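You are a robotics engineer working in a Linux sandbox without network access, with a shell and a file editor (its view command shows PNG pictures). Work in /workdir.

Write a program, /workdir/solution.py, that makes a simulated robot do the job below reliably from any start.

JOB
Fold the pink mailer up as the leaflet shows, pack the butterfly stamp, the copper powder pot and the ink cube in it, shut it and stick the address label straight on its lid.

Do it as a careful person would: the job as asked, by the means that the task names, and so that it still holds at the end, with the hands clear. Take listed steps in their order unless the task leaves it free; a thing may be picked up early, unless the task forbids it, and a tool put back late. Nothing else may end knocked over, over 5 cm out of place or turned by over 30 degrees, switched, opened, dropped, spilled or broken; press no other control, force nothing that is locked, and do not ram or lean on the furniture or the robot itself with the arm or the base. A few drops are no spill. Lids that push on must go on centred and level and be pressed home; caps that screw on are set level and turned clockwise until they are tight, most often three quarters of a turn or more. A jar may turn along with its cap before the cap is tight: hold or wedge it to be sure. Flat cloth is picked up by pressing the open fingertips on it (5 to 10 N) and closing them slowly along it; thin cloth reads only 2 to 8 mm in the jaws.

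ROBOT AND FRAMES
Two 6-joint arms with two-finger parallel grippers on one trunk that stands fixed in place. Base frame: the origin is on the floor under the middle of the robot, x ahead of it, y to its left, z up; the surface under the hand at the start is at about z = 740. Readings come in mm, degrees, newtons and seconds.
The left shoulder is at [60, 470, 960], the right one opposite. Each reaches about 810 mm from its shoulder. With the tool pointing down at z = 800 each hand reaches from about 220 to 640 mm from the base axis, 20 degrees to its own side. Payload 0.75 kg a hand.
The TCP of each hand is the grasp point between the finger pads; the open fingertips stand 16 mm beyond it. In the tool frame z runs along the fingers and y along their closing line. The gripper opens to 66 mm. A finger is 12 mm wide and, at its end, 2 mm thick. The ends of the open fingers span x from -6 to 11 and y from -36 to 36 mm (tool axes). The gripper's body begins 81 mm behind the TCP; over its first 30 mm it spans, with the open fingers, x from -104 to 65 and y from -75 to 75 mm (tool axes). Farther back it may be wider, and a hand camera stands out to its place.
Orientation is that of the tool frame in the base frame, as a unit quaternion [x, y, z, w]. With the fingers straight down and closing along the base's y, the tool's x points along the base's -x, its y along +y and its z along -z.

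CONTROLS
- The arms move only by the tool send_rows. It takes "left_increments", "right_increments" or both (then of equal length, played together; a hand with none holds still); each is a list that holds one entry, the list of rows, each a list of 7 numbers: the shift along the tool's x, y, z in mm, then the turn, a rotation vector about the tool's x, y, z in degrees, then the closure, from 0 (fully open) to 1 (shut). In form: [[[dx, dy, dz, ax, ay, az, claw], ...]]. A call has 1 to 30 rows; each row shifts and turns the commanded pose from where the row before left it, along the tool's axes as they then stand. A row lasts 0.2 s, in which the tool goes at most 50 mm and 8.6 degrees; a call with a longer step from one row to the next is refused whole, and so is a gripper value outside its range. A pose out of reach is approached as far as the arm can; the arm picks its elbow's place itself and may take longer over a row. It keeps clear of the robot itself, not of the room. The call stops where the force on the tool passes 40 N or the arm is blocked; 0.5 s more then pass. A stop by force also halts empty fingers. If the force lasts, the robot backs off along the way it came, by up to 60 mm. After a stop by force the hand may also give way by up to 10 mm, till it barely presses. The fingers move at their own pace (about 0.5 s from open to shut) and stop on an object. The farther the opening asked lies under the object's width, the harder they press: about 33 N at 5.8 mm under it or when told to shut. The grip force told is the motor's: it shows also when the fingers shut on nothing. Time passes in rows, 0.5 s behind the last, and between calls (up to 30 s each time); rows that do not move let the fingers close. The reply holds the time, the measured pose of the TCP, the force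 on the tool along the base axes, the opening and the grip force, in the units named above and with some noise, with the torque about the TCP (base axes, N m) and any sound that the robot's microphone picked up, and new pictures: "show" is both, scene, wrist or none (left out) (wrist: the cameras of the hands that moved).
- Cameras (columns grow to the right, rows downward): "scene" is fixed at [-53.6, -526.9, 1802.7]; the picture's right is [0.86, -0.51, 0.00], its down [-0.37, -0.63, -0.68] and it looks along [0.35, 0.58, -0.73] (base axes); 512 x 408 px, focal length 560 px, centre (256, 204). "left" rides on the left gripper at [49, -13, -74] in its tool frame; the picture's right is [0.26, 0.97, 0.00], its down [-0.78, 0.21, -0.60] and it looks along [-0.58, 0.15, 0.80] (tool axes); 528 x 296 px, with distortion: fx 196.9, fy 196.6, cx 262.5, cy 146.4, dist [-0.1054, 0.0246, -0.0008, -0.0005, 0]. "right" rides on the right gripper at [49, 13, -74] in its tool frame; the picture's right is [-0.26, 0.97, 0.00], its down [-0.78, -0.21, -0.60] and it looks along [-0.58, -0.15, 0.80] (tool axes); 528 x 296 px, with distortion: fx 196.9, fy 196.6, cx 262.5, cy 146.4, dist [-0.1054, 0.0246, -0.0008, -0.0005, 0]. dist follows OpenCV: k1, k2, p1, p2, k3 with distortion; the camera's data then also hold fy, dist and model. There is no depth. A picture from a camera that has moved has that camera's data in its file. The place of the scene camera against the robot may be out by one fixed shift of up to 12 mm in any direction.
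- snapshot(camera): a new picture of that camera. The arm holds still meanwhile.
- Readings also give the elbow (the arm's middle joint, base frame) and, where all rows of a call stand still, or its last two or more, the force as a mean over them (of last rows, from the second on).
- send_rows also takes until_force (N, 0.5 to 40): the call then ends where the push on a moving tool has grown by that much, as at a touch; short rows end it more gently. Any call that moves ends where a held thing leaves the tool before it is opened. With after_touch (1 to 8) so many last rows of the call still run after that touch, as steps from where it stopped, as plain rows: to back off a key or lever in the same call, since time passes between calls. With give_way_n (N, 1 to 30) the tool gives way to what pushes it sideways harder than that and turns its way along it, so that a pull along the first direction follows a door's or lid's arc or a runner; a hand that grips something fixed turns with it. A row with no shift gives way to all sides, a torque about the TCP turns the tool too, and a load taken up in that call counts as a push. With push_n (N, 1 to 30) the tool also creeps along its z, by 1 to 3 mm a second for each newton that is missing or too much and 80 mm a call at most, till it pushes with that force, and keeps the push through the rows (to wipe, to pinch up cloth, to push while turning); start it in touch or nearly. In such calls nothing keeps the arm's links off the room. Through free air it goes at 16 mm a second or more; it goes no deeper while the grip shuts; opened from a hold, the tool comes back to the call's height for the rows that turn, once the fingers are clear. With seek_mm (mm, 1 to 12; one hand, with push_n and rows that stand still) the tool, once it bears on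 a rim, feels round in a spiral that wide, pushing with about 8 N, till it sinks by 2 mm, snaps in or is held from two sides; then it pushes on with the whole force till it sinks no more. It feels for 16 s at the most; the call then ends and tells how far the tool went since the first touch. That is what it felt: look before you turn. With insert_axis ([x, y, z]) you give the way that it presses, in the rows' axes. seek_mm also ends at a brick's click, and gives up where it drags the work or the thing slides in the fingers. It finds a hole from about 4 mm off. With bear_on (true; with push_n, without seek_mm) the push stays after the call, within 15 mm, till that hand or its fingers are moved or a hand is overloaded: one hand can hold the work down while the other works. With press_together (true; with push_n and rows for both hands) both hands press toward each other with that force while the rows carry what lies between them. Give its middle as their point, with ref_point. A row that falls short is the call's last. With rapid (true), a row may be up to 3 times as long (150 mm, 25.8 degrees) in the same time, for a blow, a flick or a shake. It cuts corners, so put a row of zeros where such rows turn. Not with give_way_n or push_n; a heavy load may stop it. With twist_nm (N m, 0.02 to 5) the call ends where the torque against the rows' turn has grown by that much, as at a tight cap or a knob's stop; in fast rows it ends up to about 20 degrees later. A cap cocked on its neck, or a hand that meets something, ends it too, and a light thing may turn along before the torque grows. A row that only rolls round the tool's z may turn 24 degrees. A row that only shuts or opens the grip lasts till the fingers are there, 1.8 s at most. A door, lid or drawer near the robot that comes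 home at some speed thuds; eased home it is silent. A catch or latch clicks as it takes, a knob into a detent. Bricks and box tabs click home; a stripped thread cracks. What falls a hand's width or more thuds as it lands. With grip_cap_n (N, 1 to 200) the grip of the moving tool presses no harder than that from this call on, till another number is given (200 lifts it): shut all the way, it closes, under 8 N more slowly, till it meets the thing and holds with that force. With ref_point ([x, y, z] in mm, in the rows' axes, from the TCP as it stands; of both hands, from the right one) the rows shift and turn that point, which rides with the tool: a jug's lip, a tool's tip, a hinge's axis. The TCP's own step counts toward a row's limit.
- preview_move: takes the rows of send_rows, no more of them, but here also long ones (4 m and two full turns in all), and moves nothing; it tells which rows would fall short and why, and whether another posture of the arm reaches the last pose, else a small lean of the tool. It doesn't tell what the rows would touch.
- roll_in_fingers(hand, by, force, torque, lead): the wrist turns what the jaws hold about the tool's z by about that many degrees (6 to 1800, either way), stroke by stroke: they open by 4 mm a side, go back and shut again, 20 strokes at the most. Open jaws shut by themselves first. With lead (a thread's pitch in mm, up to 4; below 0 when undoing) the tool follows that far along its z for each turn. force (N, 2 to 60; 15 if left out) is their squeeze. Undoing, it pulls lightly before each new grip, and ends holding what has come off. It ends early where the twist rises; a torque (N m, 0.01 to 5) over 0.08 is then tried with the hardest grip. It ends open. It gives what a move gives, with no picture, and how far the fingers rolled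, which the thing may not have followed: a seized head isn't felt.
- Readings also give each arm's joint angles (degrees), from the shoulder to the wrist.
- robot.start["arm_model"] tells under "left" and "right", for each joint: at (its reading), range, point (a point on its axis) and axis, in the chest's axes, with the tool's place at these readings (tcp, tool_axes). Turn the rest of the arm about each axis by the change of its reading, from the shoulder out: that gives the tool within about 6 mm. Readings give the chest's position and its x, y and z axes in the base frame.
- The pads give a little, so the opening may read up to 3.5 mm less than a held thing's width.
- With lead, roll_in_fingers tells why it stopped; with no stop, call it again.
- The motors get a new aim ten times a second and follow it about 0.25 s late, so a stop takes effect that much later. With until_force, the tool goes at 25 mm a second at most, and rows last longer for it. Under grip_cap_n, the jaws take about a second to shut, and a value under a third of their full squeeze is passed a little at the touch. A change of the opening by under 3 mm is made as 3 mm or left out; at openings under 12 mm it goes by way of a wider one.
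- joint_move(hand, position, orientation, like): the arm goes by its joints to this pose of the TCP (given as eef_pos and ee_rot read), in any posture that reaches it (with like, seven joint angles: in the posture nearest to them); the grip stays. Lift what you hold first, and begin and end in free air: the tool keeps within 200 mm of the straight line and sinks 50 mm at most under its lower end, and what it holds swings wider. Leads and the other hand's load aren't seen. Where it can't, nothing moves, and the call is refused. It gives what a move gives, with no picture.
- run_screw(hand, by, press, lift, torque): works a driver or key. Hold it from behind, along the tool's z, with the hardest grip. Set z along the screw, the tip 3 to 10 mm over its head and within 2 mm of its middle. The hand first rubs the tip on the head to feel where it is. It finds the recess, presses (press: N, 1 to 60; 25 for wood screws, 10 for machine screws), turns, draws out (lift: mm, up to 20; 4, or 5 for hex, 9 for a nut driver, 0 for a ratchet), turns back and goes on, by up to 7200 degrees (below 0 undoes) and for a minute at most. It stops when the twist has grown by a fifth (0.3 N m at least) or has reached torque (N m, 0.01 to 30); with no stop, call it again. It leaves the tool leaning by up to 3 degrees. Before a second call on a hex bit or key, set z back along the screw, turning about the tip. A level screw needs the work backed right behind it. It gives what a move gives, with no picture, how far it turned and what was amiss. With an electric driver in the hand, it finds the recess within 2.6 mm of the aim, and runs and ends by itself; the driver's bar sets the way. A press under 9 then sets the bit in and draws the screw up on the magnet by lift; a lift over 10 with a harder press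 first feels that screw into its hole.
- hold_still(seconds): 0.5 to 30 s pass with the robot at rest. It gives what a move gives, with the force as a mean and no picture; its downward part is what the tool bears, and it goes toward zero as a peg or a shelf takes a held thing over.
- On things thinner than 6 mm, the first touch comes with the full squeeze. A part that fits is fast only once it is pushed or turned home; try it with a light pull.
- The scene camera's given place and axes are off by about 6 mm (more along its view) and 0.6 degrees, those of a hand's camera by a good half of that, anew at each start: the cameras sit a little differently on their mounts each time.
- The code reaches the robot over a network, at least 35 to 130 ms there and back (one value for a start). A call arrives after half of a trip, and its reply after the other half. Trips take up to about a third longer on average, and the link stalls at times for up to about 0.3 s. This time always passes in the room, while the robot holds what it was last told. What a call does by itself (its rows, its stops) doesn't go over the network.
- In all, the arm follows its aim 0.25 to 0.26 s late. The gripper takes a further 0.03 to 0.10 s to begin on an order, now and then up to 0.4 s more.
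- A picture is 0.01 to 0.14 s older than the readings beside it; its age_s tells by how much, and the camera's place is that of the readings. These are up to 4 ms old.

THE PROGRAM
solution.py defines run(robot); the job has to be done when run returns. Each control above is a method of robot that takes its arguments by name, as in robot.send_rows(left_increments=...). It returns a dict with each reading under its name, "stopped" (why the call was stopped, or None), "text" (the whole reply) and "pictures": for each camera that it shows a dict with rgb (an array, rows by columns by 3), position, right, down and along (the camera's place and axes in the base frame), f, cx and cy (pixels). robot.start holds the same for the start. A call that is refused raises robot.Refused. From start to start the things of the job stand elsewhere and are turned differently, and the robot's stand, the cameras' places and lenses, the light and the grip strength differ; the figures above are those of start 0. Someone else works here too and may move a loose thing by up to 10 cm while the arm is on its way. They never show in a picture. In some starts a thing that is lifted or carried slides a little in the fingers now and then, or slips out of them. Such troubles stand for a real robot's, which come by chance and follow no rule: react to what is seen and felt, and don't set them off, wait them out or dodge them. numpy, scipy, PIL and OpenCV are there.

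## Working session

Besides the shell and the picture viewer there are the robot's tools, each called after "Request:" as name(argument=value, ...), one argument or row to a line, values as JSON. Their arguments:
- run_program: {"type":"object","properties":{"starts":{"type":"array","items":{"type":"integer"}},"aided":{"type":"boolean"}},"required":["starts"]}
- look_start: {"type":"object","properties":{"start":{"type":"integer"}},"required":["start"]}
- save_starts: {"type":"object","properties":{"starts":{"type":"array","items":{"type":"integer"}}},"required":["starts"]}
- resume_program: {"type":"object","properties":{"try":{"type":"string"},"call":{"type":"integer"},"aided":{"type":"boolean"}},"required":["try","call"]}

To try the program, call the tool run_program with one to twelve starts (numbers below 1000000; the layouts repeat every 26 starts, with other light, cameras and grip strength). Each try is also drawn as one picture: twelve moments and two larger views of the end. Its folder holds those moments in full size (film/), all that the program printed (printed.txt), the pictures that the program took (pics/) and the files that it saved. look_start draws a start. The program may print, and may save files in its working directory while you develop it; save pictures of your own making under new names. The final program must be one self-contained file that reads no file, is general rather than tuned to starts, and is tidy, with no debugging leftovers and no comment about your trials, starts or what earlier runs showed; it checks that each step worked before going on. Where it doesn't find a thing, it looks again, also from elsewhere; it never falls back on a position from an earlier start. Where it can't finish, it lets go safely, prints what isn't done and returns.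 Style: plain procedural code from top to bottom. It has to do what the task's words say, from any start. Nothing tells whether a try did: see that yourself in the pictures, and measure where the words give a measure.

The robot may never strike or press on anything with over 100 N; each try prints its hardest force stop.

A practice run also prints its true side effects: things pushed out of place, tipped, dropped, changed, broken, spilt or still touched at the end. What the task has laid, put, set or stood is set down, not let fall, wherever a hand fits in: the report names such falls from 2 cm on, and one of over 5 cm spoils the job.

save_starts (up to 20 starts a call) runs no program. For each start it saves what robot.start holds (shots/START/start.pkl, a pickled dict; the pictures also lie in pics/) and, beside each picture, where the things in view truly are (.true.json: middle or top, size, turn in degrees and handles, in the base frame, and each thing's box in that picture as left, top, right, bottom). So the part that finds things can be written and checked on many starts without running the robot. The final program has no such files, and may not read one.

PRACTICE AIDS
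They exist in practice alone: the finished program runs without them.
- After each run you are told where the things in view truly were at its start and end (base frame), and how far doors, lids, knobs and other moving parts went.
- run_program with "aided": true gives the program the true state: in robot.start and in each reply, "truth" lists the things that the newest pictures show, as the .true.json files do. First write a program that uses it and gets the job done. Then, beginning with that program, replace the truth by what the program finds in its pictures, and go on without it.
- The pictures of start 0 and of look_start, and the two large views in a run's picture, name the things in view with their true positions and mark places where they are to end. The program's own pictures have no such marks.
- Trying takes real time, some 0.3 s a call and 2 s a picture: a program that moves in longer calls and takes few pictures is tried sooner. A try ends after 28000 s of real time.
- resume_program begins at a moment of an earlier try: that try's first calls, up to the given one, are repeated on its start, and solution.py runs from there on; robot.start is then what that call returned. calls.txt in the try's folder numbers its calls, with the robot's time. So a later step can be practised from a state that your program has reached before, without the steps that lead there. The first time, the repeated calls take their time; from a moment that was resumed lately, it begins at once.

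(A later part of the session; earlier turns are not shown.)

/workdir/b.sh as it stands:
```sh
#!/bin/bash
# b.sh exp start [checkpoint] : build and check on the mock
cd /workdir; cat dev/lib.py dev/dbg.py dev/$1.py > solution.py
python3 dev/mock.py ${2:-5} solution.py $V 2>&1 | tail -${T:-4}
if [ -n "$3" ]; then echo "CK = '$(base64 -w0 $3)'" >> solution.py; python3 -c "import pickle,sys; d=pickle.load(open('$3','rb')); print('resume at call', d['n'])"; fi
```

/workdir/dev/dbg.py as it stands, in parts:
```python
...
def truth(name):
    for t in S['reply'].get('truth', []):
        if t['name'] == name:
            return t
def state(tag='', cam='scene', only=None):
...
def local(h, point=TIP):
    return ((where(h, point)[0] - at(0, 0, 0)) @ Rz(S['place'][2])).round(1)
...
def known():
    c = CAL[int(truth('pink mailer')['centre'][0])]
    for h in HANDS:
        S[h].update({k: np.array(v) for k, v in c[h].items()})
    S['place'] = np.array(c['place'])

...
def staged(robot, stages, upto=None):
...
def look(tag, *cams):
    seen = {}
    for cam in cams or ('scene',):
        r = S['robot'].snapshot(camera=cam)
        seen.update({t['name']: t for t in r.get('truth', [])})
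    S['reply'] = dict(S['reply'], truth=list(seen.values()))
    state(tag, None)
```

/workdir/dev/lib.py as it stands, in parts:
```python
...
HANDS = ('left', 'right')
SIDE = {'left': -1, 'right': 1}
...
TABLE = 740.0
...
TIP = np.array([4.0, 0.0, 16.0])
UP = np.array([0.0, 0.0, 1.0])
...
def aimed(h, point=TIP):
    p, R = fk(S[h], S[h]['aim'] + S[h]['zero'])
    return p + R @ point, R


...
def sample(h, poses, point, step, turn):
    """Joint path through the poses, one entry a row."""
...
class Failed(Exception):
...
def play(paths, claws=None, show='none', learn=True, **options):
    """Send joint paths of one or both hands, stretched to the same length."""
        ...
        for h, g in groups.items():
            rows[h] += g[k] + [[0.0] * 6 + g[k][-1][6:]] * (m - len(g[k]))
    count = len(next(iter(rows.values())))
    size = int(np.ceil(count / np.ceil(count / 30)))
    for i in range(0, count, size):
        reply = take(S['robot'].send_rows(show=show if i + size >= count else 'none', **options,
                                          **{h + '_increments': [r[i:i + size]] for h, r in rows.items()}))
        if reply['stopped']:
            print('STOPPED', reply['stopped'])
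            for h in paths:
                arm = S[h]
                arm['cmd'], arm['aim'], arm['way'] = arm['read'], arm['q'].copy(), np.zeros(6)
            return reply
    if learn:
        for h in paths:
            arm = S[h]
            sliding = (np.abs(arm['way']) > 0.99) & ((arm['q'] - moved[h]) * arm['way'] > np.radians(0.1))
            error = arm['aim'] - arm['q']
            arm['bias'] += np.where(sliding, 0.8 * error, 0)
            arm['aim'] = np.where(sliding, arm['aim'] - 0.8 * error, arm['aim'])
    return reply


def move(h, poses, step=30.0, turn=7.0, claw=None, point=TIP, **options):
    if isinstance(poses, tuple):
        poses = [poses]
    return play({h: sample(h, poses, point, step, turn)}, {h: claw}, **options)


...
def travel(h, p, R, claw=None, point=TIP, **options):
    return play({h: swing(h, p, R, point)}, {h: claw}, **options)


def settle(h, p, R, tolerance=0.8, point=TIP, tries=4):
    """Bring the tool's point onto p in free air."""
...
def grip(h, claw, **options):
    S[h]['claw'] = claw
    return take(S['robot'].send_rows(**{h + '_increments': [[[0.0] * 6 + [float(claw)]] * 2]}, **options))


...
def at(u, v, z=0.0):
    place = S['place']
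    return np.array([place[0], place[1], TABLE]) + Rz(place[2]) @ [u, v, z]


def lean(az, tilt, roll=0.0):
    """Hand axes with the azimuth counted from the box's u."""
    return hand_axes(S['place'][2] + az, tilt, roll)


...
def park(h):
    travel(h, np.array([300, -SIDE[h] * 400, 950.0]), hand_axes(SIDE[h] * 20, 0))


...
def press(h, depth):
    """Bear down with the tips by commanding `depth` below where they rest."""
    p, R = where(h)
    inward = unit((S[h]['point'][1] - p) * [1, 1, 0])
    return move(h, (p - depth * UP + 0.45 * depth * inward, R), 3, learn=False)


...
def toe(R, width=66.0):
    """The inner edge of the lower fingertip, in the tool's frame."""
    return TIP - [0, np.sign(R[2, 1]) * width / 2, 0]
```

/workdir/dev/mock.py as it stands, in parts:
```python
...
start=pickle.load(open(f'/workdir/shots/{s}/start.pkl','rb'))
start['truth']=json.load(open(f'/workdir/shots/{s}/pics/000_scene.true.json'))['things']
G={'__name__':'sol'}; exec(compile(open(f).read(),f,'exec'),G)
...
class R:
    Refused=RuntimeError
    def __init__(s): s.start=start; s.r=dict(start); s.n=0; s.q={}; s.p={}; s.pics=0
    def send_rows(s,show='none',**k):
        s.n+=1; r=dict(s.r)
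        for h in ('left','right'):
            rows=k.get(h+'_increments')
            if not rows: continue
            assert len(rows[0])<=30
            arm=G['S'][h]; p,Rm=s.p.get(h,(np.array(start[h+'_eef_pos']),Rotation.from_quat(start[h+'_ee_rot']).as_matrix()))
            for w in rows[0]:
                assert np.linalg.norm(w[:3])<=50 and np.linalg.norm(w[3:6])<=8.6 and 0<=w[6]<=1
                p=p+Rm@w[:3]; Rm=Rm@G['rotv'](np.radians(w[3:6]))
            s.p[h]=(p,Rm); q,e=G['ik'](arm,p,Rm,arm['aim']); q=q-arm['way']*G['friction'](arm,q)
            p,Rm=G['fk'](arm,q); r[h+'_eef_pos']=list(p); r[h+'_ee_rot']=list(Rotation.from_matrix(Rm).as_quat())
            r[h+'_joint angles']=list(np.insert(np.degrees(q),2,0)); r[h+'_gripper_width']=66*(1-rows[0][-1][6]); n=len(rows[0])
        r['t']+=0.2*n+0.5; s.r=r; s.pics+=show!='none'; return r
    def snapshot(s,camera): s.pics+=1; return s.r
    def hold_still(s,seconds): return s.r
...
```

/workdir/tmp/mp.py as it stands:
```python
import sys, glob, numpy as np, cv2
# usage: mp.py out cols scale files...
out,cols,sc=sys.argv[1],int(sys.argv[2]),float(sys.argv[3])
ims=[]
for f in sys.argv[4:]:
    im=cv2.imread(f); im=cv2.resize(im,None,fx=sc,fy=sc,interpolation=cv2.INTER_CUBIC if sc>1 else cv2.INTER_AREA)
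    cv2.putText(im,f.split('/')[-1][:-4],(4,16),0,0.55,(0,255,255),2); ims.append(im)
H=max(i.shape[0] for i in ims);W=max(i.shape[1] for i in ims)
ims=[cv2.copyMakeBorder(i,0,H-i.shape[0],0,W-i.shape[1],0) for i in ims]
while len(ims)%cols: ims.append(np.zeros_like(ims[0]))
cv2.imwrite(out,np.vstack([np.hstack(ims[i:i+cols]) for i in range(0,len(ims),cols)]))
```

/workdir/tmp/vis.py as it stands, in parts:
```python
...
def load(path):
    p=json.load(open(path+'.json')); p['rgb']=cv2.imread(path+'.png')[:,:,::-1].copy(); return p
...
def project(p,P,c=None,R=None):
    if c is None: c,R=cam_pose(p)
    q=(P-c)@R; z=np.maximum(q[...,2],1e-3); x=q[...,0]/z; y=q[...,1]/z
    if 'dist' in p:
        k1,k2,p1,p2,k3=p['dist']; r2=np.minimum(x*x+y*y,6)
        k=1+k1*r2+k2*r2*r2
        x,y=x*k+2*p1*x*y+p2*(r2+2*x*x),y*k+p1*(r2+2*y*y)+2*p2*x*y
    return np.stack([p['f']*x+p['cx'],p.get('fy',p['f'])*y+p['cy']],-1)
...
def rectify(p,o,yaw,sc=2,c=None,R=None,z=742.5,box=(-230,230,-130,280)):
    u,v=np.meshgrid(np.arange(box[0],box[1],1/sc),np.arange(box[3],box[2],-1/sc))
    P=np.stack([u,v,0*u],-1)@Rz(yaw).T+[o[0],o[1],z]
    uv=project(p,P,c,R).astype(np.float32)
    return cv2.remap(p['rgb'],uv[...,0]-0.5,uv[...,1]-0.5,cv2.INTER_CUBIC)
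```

```bash
cd /workdir && head -22 runs/014_start5/printed.txt | cut -c1-200
```

```text
== s_known done, call 2
[40s] lifted [393.0, 15.0, 741.0] y-88.0 t0 F=1
 over [  44.5 -125.1   65.8]
[44s]  over [393.0, 15.0, 741.0] y-88.0 t0 F=1
[49s] front [393.0, 15.0, 741.0] y-88.0 t0 F=1
== s_front done, call 27
 width 0.0
[61s]  ear [393.0, 15.0, 741.0] y-88.0 t0 F=1
[65s] front ear [393.0, 15.0, 741.0] y-88.0 t0 F=1
STOPPED stopped in row 11 (right hand): the force on the tool passed its limit at 47 N (the readings are from after the stop); the commanded pose is now the measured one
STOPPED stopped in row 3 (right hand): the force on the tool passed its limit at 45 N (the readings are from after the stop); the commanded pose is now the measured one
STOPPED stopped in row 3 (right hand): the force on the tool passed its limit at 62 N (the readings are from after the stop); the commanded pose is now the measured one
STOPPED stopped in row 3 (right hand): the force on the tool passed its limit at 52 N (the readings are from after the stop); the commanded pose is now the measured one
STOPPED stopped in row 3 (right hand): the force on the tool passed its limit at 48 N (the readings are from after the stop); the commanded pose is now the measured one
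STOPPED stopped in row 2 (right hand): the force on the tool passed its limit at 60 N (the readings are from after the stop); the commanded pose is now the measured one
STOPPED stopped in row 3 (right hand): the force on the tool passed its limit at 42 N (the readings are from after the stop); the commanded pose is now the measured one
STOPPED stopped in row 3 (right hand): the force on the tool passed its limit at 50 N (the readings are from after the stop); the commanded pose is now the measured one
STOPPED stopped in row 3 (right hand): the force on the tool passed its limit at 49 N (the readings are from after the stop); the commanded pose is now the measured one
STOPPED stopped in row 3 (right hand): the force on the tool passed its limit at 42 N (the readings are from after the stop); the commanded pose is now the measured one
STOPPED stopped in row 3 (right hand): the force on the tool passed its limit at 49 N (the readings are from after the stop); the commanded pose is now the measured one
 over [102.7  67.8  32.4]
[82s]  over [417.0, 60.0, 742.0] y-83.0 t0 F=1
```

View /workdir/runs/014_start5/film.png

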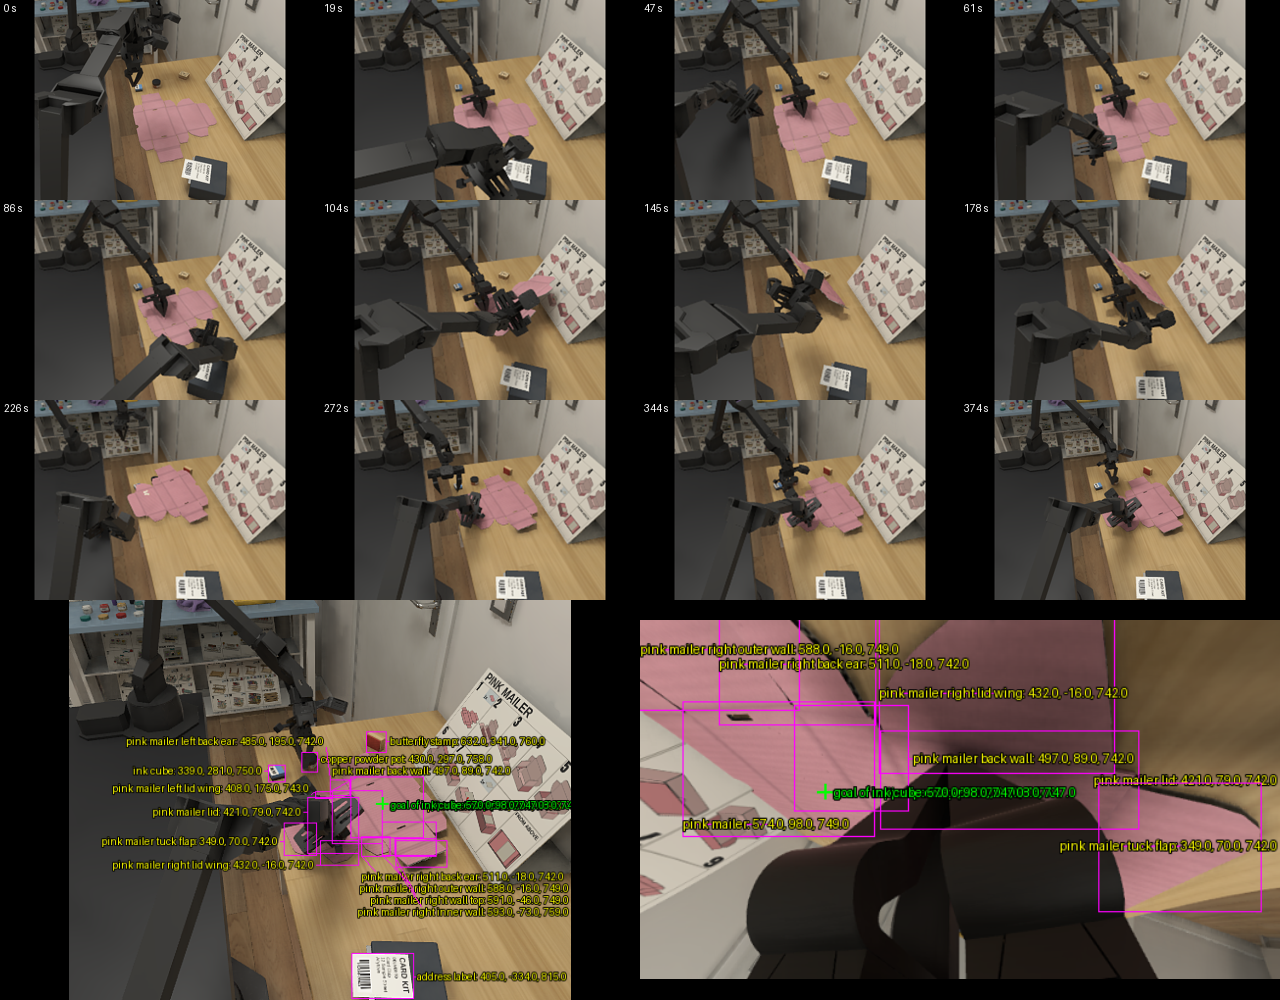

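```bash
cd /workdir && sed -n 1,30p runs/014_start5/calls.txt | tr '\n' ';'; ls runs/014_start5/pics | grep png | head -12; python3 - <<'EOF'
import pickle
d=pickle.load(open('shots/5/start.pkl','rb'))
print(d.keys()); print(d['text'][:1500])
EOF
f=($(ls runs/014_start5/pics/*.png | sed -n 4,9p)); python3 tmp/mp.py tmp/a.png 3 1 ${f[@]}
```

```text
1 2.6 s send_rows;2 6.2 s send_rows;3 10.0 s send_rows;4 13.0 s send_rows;5 13.9 s send_rows;6 15.0 s send_rows;7 16.0 s send_rows;8 17.5 s send_rows;9 18.7 s send_rows;10 22.3 s send_rows;11 25.1 s send_rows;12 26.1 s send_rows;13 27.0 s send_rows;14 28.0 s send_rows;15 29.0 s send_rows;16 33.0 s send_rows;17 37.4 s send_rows;18 39.5 s send_rows;19 39.6 s snapshot;20 42.0 s send_rows;21 43.2 s send_rows;22 44.2 s send_rows;23 44.2 s snapshot;24 47.4 s send_rows;25 49.4 s send_rows;26 49.5 s snapshot;27 49.6 s snapshot;28 52.5 s send_rows;29 55.7 s send_rows;30 57.6 s send_rows;000_left.png
000_right.png
000_scene.png
025_right.png
029_right.png
033_scene.png
034_right.png
041_right.png
045_right.png
061_right.png
064_right.png
091_right.png
dict_keys(['stopped', 'text', 't', 'left_eef_pos', 'left_ee_rot', 'left_wrist_force', 'left_torque', 'left_gripper_width', 'left_gripper_force', 'left_joint angles', 'left_elbow', 'right_eef_pos', 'right_ee_rot', 'right_wrist_force', 'right_torque', 'right_gripper_width', 'right_gripper_force', 'right_joint angles', 'right_elbow', 'chest position', 'chest axes', 'pictures', 'arm_model'])
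t: 0.0
left_eef_pos: [422.5, 254.6, 993.2]
left_ee_rot: [0.0, 1.0, 0.004, -0.005]
left_wrist_force: [-0.3, 0.2, -0.2]
left_torque: [0.03, -0.01, -0.04]
left_gripper_width: 65.9
left_gripper_force: 0.0
left_joint angles: [30.7, 13.5, 0.0, 85.1, 0.0, 82.2, 30.7]
left_elbow: [170.0, 405.0, 1238.1]
right_eef_pos: [288.1, -36.2, 1047.0]
right_ee_rot: [-0.001, 1.0, -0.006, -0.003]
right_wrist_force: [-0.2, -0.1, -0.2]
right_torque: [-0.03, 0.05, 0.0]
right_gripper_width: 65.9
right_gripper_force: 0.1
right_joint angles: [62.3, 29.0, 0.0, 50.8, 0.0, 101.0, 62.2]
right_elbow: [152.2, -294.9, 1192.9]
chest position: [0.1, -0.1, 959.9]
chest axes: [[1.0, 0.0004, 0.0], [-0.0004, 1.0, 0.0], [0.0, 0.0, 1.0]]
```

View /workdir/tmp/a.png

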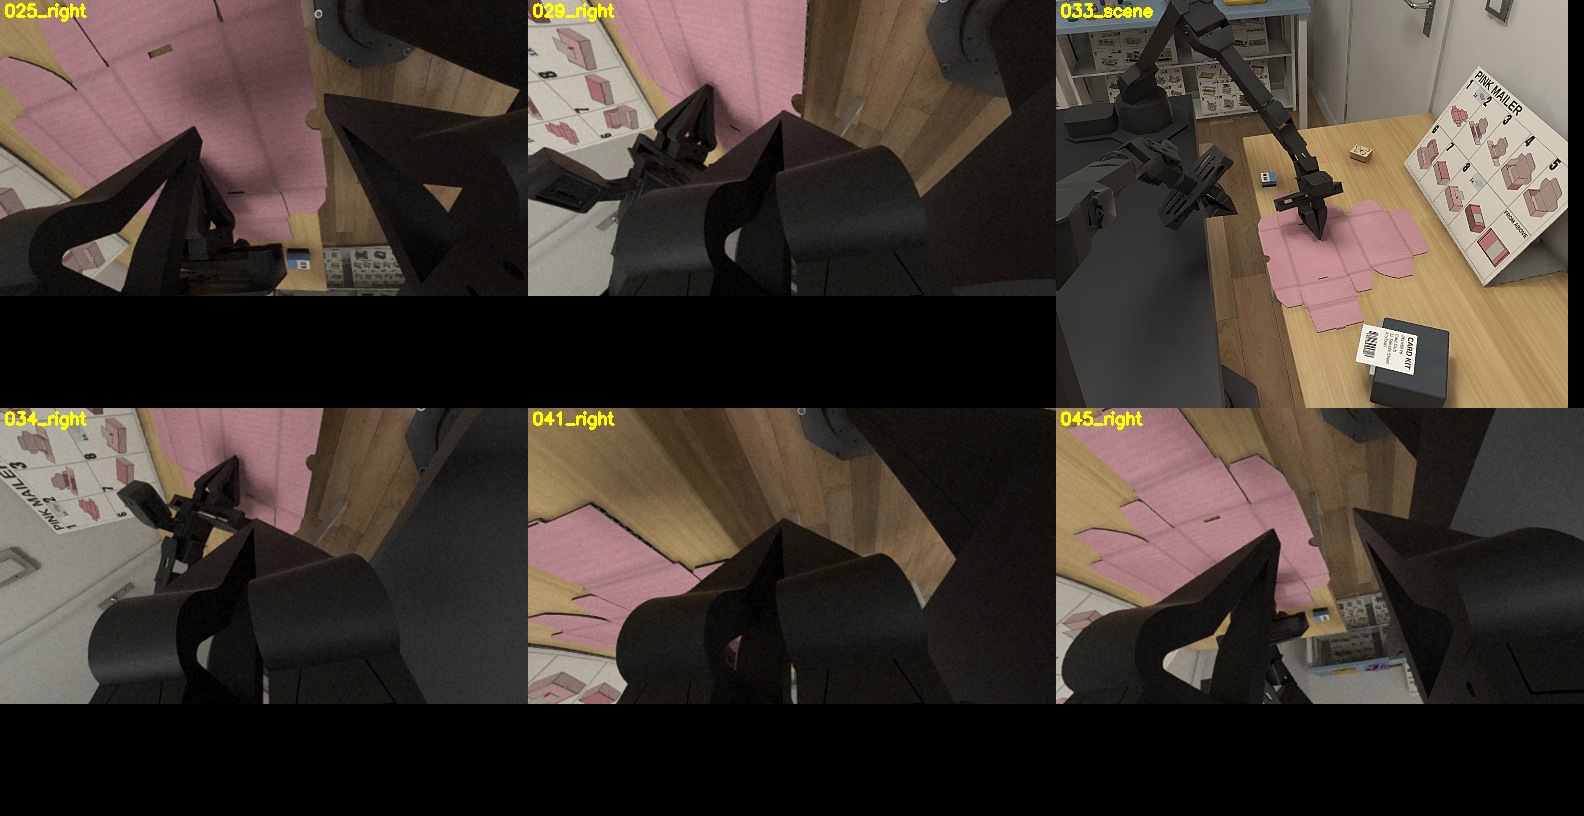

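```bash
cd /workdir && cat > tmp/top.py <<'EOF'
import sys; sys.path.insert(0,'tmp')
from vis import *
ims=[]
for s in map(int,sys.argv[1:]):
    p=load(f'shots/{s}/pics/000_scene'); sc=0.3
    y,x=np.meshgrid(np.arange(620,-620,-1/sc),np.arange(900,180,-1/sc))
    uv=project(p,np.stack([x,y,0*x+740],-1)).astype(np.float32)
    im=cv2.remap(p['rgb'],uv[...,0]-.5,uv[...,1]-.5,cv2.INTER_LINEAR)[:,:,::-1].copy()
    for X in range(200,900,100): cv2.line(im,(0,int((900-X)*sc)),(400,int((900-X)*sc)),(255,255,0) if X==300 else (120,120,0),1)
    cv2.line(im,(int(620*sc),0),(int(620*sc),300),(120,120,0),1)
    cv2.putText(im,str(s),(4,16),0,0.6,(0,255,255),2); ims.append(im)
while len(ims)%5: ims.append(0*ims[0])
cv2.imwrite('tmp/a.png',np.vstack([np.hstack(ims[i:i+5]) for i in range(0,len(ims),5)]))
EOF
python3 tmp/top.py $(seq 0 24)
```

```text
(no output)
```

View /workdir/tmp/a.png

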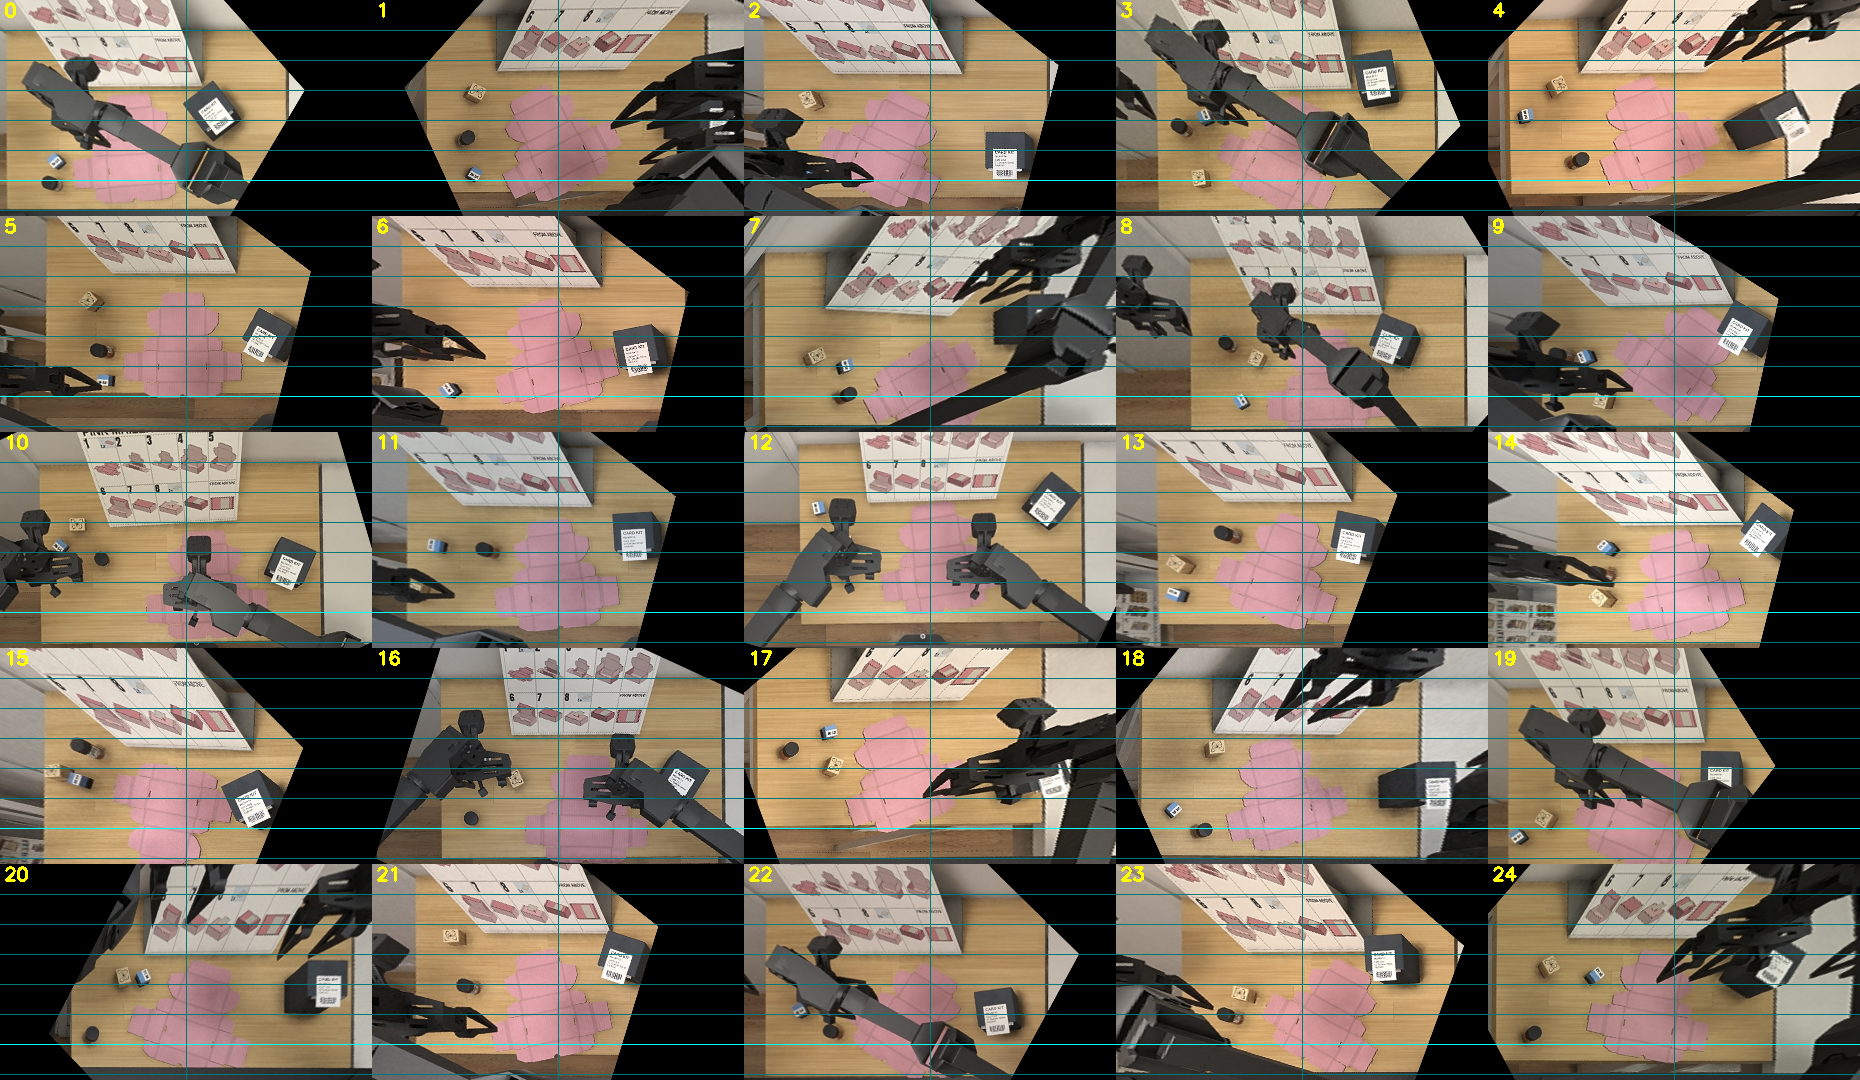

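```bash
cd /workdir && cat > tmp/plat.py <<'EOF'
import sys; sys.path.insert(0,'tmp')
from vis import *
ims=[]
for f in ['shots/0/pics/000_scene','runs/014_start5/pics/033_scene','shots/13/pics/000_scene','shots/17/pics/000_scene','shots/9/pics/000_scene','shots/12/pics/000_scene']:
    p=load(f); im=np.clip((p['rgb'][:,:,::-1]/255.)**0.6*255,0,255).astype(np.uint8).copy(); print(f,p['position'])
    for X,Z,c in eval(sys.argv[1]):
        uv=project(p,np.array([[X,y,Z] for y in range(-600,601,50)],float))
        for k,q in enumerate(uv): cv2.circle(im,tuple(int(x) for x in q),1,c,-1)
    ims.append(im)
cv2.imwrite('tmp/a.png',np.vstack([np.hstack(ims[:3]),np.hstack(ims[3:])]))
EOF
python3 tmp/plat.py "[(160,833,(0,0,255)),(200,833,(0,255,0))]"; python3 - <<'EOF'
import pickle
d=pickle.load(open('/workdir/shots/5/start.pkl','rb'))
print(d['arm_model']['right'])
EOF
```

```text
shots/0/pics/000_scene [-53.6, -526.9, 1802.7]
runs/014_start5/pics/033_scene [244.4, -619.9, 1469.0]
shots/13/pics/000_scene [215.2, -657.1, 1337.9]
shots/17/pics/000_scene [59.9, 1091.3, 1620.1]
shots/9/pics/000_scene [203.2, -613.1, 1440.8]
shots/12/pics/000_scene [201.9, 93.8, 1805.9]
{'at': [62.29, 29.02, 0.0, 50.8, -0.02, 101.01, 62.2], 'range': [[-175.0, 175.0], [-104.0, 70.0], [0.0, 0.0], [2.0, 178.0], [-175.0, 175.0], [-105.0, 126.0], [-175.0, 175.0]], 'point': [[60.0, -470.0, -48.1], [60.0, -470.0, 0.0], [60.0, -470.0, 0.0], [151.9, -295.1, 233.5], [243.4, -120.8, 268.8], [289.2, -33.6, 286.5], [288.5, -35.0, 181.8]], 'axis': [[0.0, 0.0, 1.0], [-0.8853, 0.465, 0.0], [0.0, 0.0, 0.0], [-0.8853, 0.465, 0.0], [0.4577, 0.8714, 0.1768], [-0.8853, 0.465, -0.0003], [-0.0064, -0.0129, -0.9999]], 'slides': [False, False, False, False, False, False, False], 'tcp': [288.0, -36.2, 86.8], 'tool_axes':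 [[-1.0, -0.0006, 0.0057], [-0.0007, 0.9999, -0.0129], [-0.0056, -0.0129, -0.9999]]}
```

View /workdir/tmp/a.png

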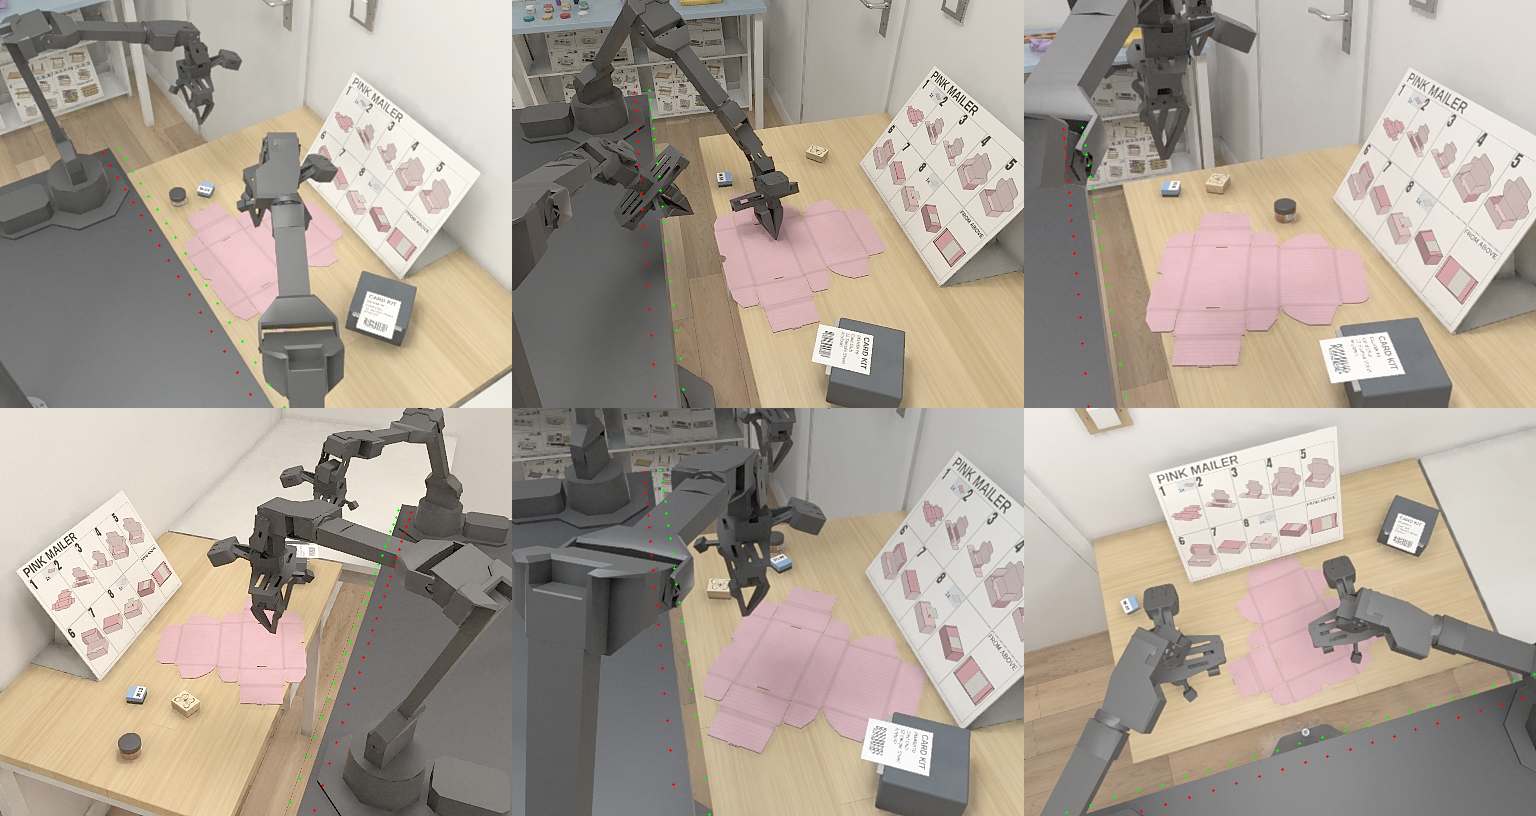

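```bash
cd /workdir
python3 - <<'EOF'
s=open('/workdir/dev/lib.py').read()
s=s.replace("""            print('STOPPED', reply['stopped'])
            for h in paths:
                arm = S[h]
                arm['cmd'], arm['aim'], arm['way'] = arm['read'], arm['q'].copy(), np.zeros(6)
            return reply
""","""            for h in paths:
                arm = S[h]
                arm['cmd'], arm['aim'], arm['way'] = arm['read'], arm['q'].copy(), np.zeros(6)
            raise Failed(reply['stopped'])
        extra = [x for x in reply['text'].split('\\n') if ':' not in x[:22] or x.split(':')[0] not in reply]
        if extra and 'picture' not in extra[0]:
            print('TEXT', str(extra)[:300])
""")
s+='''

def hand_balls(h, width):
    """The hand as balls (x, y, z, radius) in the tool's frame."""
    w, c = width / 2, 13 * SIDE[h]
    fingers = [(x, k * (w + y), z, r) for k in (-1, 1) for x, y, z, r in ((3, 7, -10, 10), (2, 11, -38, 16), (0, 10, -65, 20))]
    return np.array(fingers + [(0, -54, -102, 23), (0, 54, -102, 23), (0, -25, -104, 28), (0, 25, -104, 28), (-78, 0, -112, 30),
                               (-45, 0, -135, 25), (50, c, -80, 16), (30, c, -100, 14), (0, 0, -140, 38), (0, 0, -190, 36)], float)
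'''
open('/workdir/dev/lib.py','w').write(s)
s=open('/workdir/dev/dbg.py').read()
s+='''
def place_truth():
    t = truth('pink mailer')
    yaws = [t['yaw']]
    for n, k in (('right outer wall', 90), ('left outer wall', -90), ('front wall', 180)):
        w = truth('pink mailer ' + n)
        if w:
            a = np.degrees(np.arctan2(w['axis'][1], w['axis'][0])) + k
            yaws.append(t['yaw'] + (a - t['yaw'] + 90) % 180 - 90)
    if 'MOCK' not in globals():
        S['place'] = np.array([t['centre'][0] + 0.6, t['centre'][1] - 2.0, np.mean(yaws)])
'''
open('/workdir/dev/dbg.py','w').write(s)
s=open('/workdir/dev/mock.py').read()
s=s.replace("""            p,Rm=G['fk'](arm,q); r[h+'_eef_pos']""","""            s.check(h,trace,rows[0])
            p,Rm=G['fk'](arm,q); r[h+'_eef_pos']""")
s=s.replace("            for w in rows[0]:\n","            trace=[]\n            for w in rows[0]:\n")
s=s.replace("Rm=Rm@G['rotv'](np.radians(w[3:6]))\n","Rm=Rm@G['rotv'](np.radians(w[3:6])); trace.append((p,Rm))\n")
s=s.replace("    def snapshot(","""    def check(s,h,trace,rows):
        S=G['S']; o='left' if h=='right' else 'right'; worst={}
        po,Ro=G['where'](o,np.zeros(3)); Bo=G['hand_balls'](o,S[o]['width']); Po=po+Bo[:,:3]@Ro.T
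        lab=[t for t in start['truth'] if t['name']=='address label']
        for (p,Rm),w in zip(trace,rows):
            B=G['hand_balls'](h,66*(1-w[6])); P=p+B[:,:3]@Rm.T
            d={'other':(np.linalg.norm(P[:,None]-Po,axis=2)-B[:,3:]-Bo[:,3]).min(),
               'platform':(np.hypot(np.maximum(P[:,0]-180,0),np.maximum(P[:,2]-833,0))-B[:,3]).min(),
               'table':(P[6:,2]-740-B[6:,3]).min()}
            if lab:
                Q=(P-lab[0]['centre'])@G['Rz'](lab[0]['yaw'])-[0,39,-38]
                d['feeder']=(np.linalg.norm(np.maximum(np.abs(Q)-[55,84,39],0),axis=1)-B[:,3]).min()
            for k,v in d.items(): worst[k]=min(worst.get(k,99),v)
        bad={k:round(v) for k,v in worst.items() if v<12}
        if bad:
            f=sys._getframe(); names=[]
            while f: names.append(f.f_code.co_name); f=f.f_back
            print('CLOSE',s.n,h,bad,[n for n in names if n not in('check','send_rows','g','play','staged','run','<module>')])
    def snapshot(""")
s=s.replace("s.r=dict(start);","s.r=dict(start,text='t: 0');")
open('/workdir/dev/mock.py','w').write(s)
EOF
cat > dev/e9.py <<'EOF'
def heading(az):
    return np.array([np.cos(np.radians(az)), np.sin(np.radians(az)), 0])

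def arc(hinge, az, angle, radius, ahead=0.0):
    """Point on a flap's arc; az is the direction in which it folds over."""
    a = np.radians(angle)
    return at(*(np.array([hinge[0], hinge[1], radius * np.sin(a)]) + (ahead - radius * np.cos(a)) * heading(az)))

def rise(h, z=120.0, **k):
    p, R = aimed(h)
    move(h, (np.array([p[0], p[1], max(p[2], TABLE + z)]), R), 15, **k)

def pin(h, u, v, R):
    travel(h, at(u, v, 120), R, claw=1)
    move(h, (at(u, v, 12), R), 15)
    settle(h, at(u, v, 12), R, 1.5, tries=2)
    move(h, (at(u, v, 2), R), 3, learn=False)
    press(h, 9)

def steer(h, keys, step=6.0, **options):
    """Lead the lower fingertip through (place, axes, opening) keys."""
    arm = S[h]
    poses = [(p - R @ (toe(R, w) - TIP), R) for p, R, w in keys]
    path, claws, start, claw = [], [], arm['aim'], arm['claw']
    for pose, (_, _, w) in zip(poses, keys):
        leg = sample(h, [pose], TIP, min(step, 8), 5)
        path += leg
        claws += list(np.linspace(claw, 1 - w / 66, len(leg) + 1)[1:])
        arm['aim'], claw = leg[-1], 1 - w / 66
    arm['aim'] = start
    return play({h: path}, {h: np.clip(claws, 0, 1)}, **options)

def fold_over(h, hinge, az, length, roll, shift=0.0, tilt=25):
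    R = lean(az, 8, roll)
    T = toe(R)
    p = arc(hinge, az, 0, length + 9)
    travel(h, p + 110 * UP, R, claw=0, point=T)
    move(h, (p + 8 * UP, R), 15, point=T); settle(h, p + 8 * UP, R, 1.5, point=T, tries=2)
    move(h, [(p - 3 * UP, R), (arc(hinge, az, 0, length, 12) - 2 * UP, R)], 2, learn=False, point=T)
    print(' touch', local(h, T))
    move(h, [(arc(hinge, az, a, length, 12), R) for a in range(5, 56, 5)], 3, learn=False, point=T)
    move(h, [(arc(hinge, az, 50, length + 14), R), (arc(hinge, az, 25, length + 12), R), (arc(hinge, az, 6, length + 7), R)], 5, learn=False, point=T)
    state(' lifted', h)
    r = length - 14
    keys = [(arc(hinge, az, a, length, 4) - min(14, length * np.sin(np.radians(a)) - 6) * UP, R, 66 - 36 * (a - 25) / 65) for a in np.linspace(25, 90, 9)]
    keys += [(arc(hinge, az, a, r, shift) + 2 * UP, lean(az, 8 + (tilt - 8) * (a - 90) / 90, roll), 30) for a in np.linspace(105, 180, 8)]
    steer(h, keys, learn=False)
    print(' over', local(h, toe(R, 30))); state(' over', h)
    steer(h, [(arc(hinge, az, a, r + (180 - a) / 4, shift), lean(az, tilt, roll), 30) for a in np.linspace(165, 90, 6)], 8, learn=False)
    rise(h)

def s_known():
    known(); park('left'); park('right')

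def flaps(h):
    s = SIDE[h]
    az = 90 + 90 * s
    pin(HANDS[s < 0], -s * 45, 38, lean(az + 180 - 15 * s, 30, -90 * s)); look('pinned'); place_truth()
    fold_over(h, (s * 84.8, 72), az, 48.4, 90 * s); look('back ear', h)
    fold_over(h, (s * 148.1, 24), az, 52.2, 90 * s, 3, 15); look('side', 'scene', h)

def s_right():
    flaps('right')

def s_left():
    rise('left'); park('left')
    flaps('left')

def s_raise():
    h = 'left'
    def spot(a):
        a = np.radians(a)
        return at(-84.8, 51.5 + 28 * np.cos(a) - 24 * np.sin(a), 1.4 + 28 * np.sin(a) + 24 * np.cos(a))
    def axes(a):
        return lean(90, 8 + 22 * a / 90, 180)
    rise('right'); pin('right', 45, -15, lean(170, 30, 90))
    travel(h, spot(0) + 90 * UP, axes(0), claw=0.3)
    move(h, (spot(0), axes(0)), 15); settle(h, spot(0), axes(0), 1.5, tries=2)
    grip(h, 1, grip_cap_n=6); print('width', S[h]['width'])
    for a0, a1 in ((0, 45), (45, 92)):
        move(h, [(spot(a), axes(a)) for a in np.linspace(a0, a1, 6)[1:]], 3, 3, learn=False); print(local(h), S[h]['width']); look('raise', 'scene', h)
    grip(h, 0.6, grip_cap_n=200); rise(h); look('free', 'scene', h)

def run(robot):
    staged(robot, [s_known, s_right, s_left, s_raise])
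EOF
T=30 ./b.sh e9
```

```text
CLOSE 16 right {'feeder': -10} ['move', 'fold_over', 'flaps', 's_right']
CLOSE 17 right {'feeder': -10} ['move', 'fold_over', 'flaps', 's_right']
CLOSE 18 right {'feeder': 7} ['move', 'fold_over', 'flaps', 's_right']
CLOSE 19 right {'feeder': -9} ['move', 'fold_over', 'flaps', 's_right']
CLOSE 20 right {'feeder': -8} ['steer', 'fold_over', 'flaps', 's_right']
calls 56 pics 22 t 173
```

```bash
cd /workdir && cat > tmp/feed.py <<'EOF'
import sys; sys.path.insert(0,'tmp')
from vis import *
ims=[]
for s,z in ((12,815),(5,815),(13,815),(18,815)):
    p=load(f'shots/{s}/pics/000_scene'); t=truth(s)['address label']; print(t, p['position'])
    im=rectify(p,t['centre'],t['yaw'],1.5,z=z,box=(-130,130,-120,180))[:,:,::-1]
    im=np.clip((im/255.)**0.6*255,0,255).astype(np.uint8).copy()
    for k in range(-100,181,50):
        cv2.line(im,(int((k+130)*1.5),0),(int((k+130)*1.5),450),(255,255,0),1); cv2.line(im,(0,int((180-k)*1.5)),(400,int((180-k)*1.5)),(255,255,0) if k else (0,0,255),1)
    ims.append(im)
cv2.imwrite('tmp/a.png',np.hstack(ims))
EOF
python3 tmp/feed.py
```

```text
{'name': 'address label', 'centre': [594.0, -343.0, 815.0], 'size': [70.0, 90.0, 0.0], 'yaw': -129.0, 'tilt': 0, 'foot_top_z': [814.0, 816.0]} [201.9, 93.8, 1805.9]
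{'name': 'address label', 'centre': [443.0, -284.0, 815.0], 'size': [70.0, 90.0, 0.0], 'yaw': -119.0, 'tilt': 0, 'foot_top_z': [814.0, 816.0], 'box': [150, 142, 162, 151]} [244.4, -619.9, 1469.0]
{'name': 'address label', 'centre': [472.0, -217.0, 815.0], 'size': [70.0, 90.0, 0.0], 'yaw': -102.0, 'tilt': 0, 'foot_top_z': [814.0, 816.0], 'box': [205, 145, 227, 179]} [215.2, -657.1, 1337.9]
{'name': 'address label', 'centre': [376.0, -312.0, 815.0], 'size': [70.0, 90.0, 0.0], 'yaw': -88.0, 'tilt': 0, 'foot_top_z': [814.0, 816.0], 'box': [66, 95, 138, 156]} [103.2, 779.7, 1392.5]
```

View /workdir/tmp/a.png

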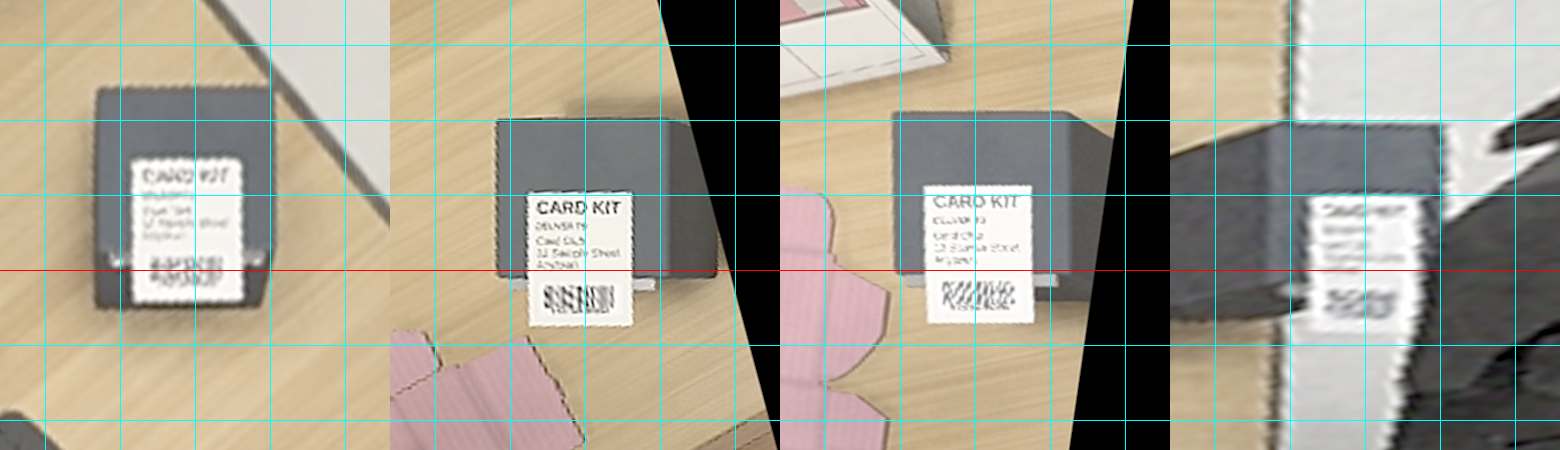

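```bash
cd /workdir && python3 - <<'EOF'
s=open('/workdir/dev/mock.py').read()
s=s.replace("-[0,39,-38]","-[0,24,-38]").replace("[55,84,39]","[58,69,38]")
open('/workdir/dev/mock.py','w').write(s)
EOF
T=30 ./b.sh e9
```

```text
CLOSE 16 right {'feeder': -10} ['move', 'fold_over', 'flaps', 's_right']
CLOSE 17 right {'feeder': -10} ['move', 'fold_over', 'flaps', 's_right']
CLOSE 18 right {'feeder': 5} ['move', 'fold_over', 'flaps', 's_right']
CLOSE 19 right {'feeder': -9} ['move', 'fold_over', 'flaps', 's_right']
CLOSE 20 right {'feeder': -8} ['steer', 'fold_over', 'flaps', 's_right']
calls 56 pics 22 t 173
```

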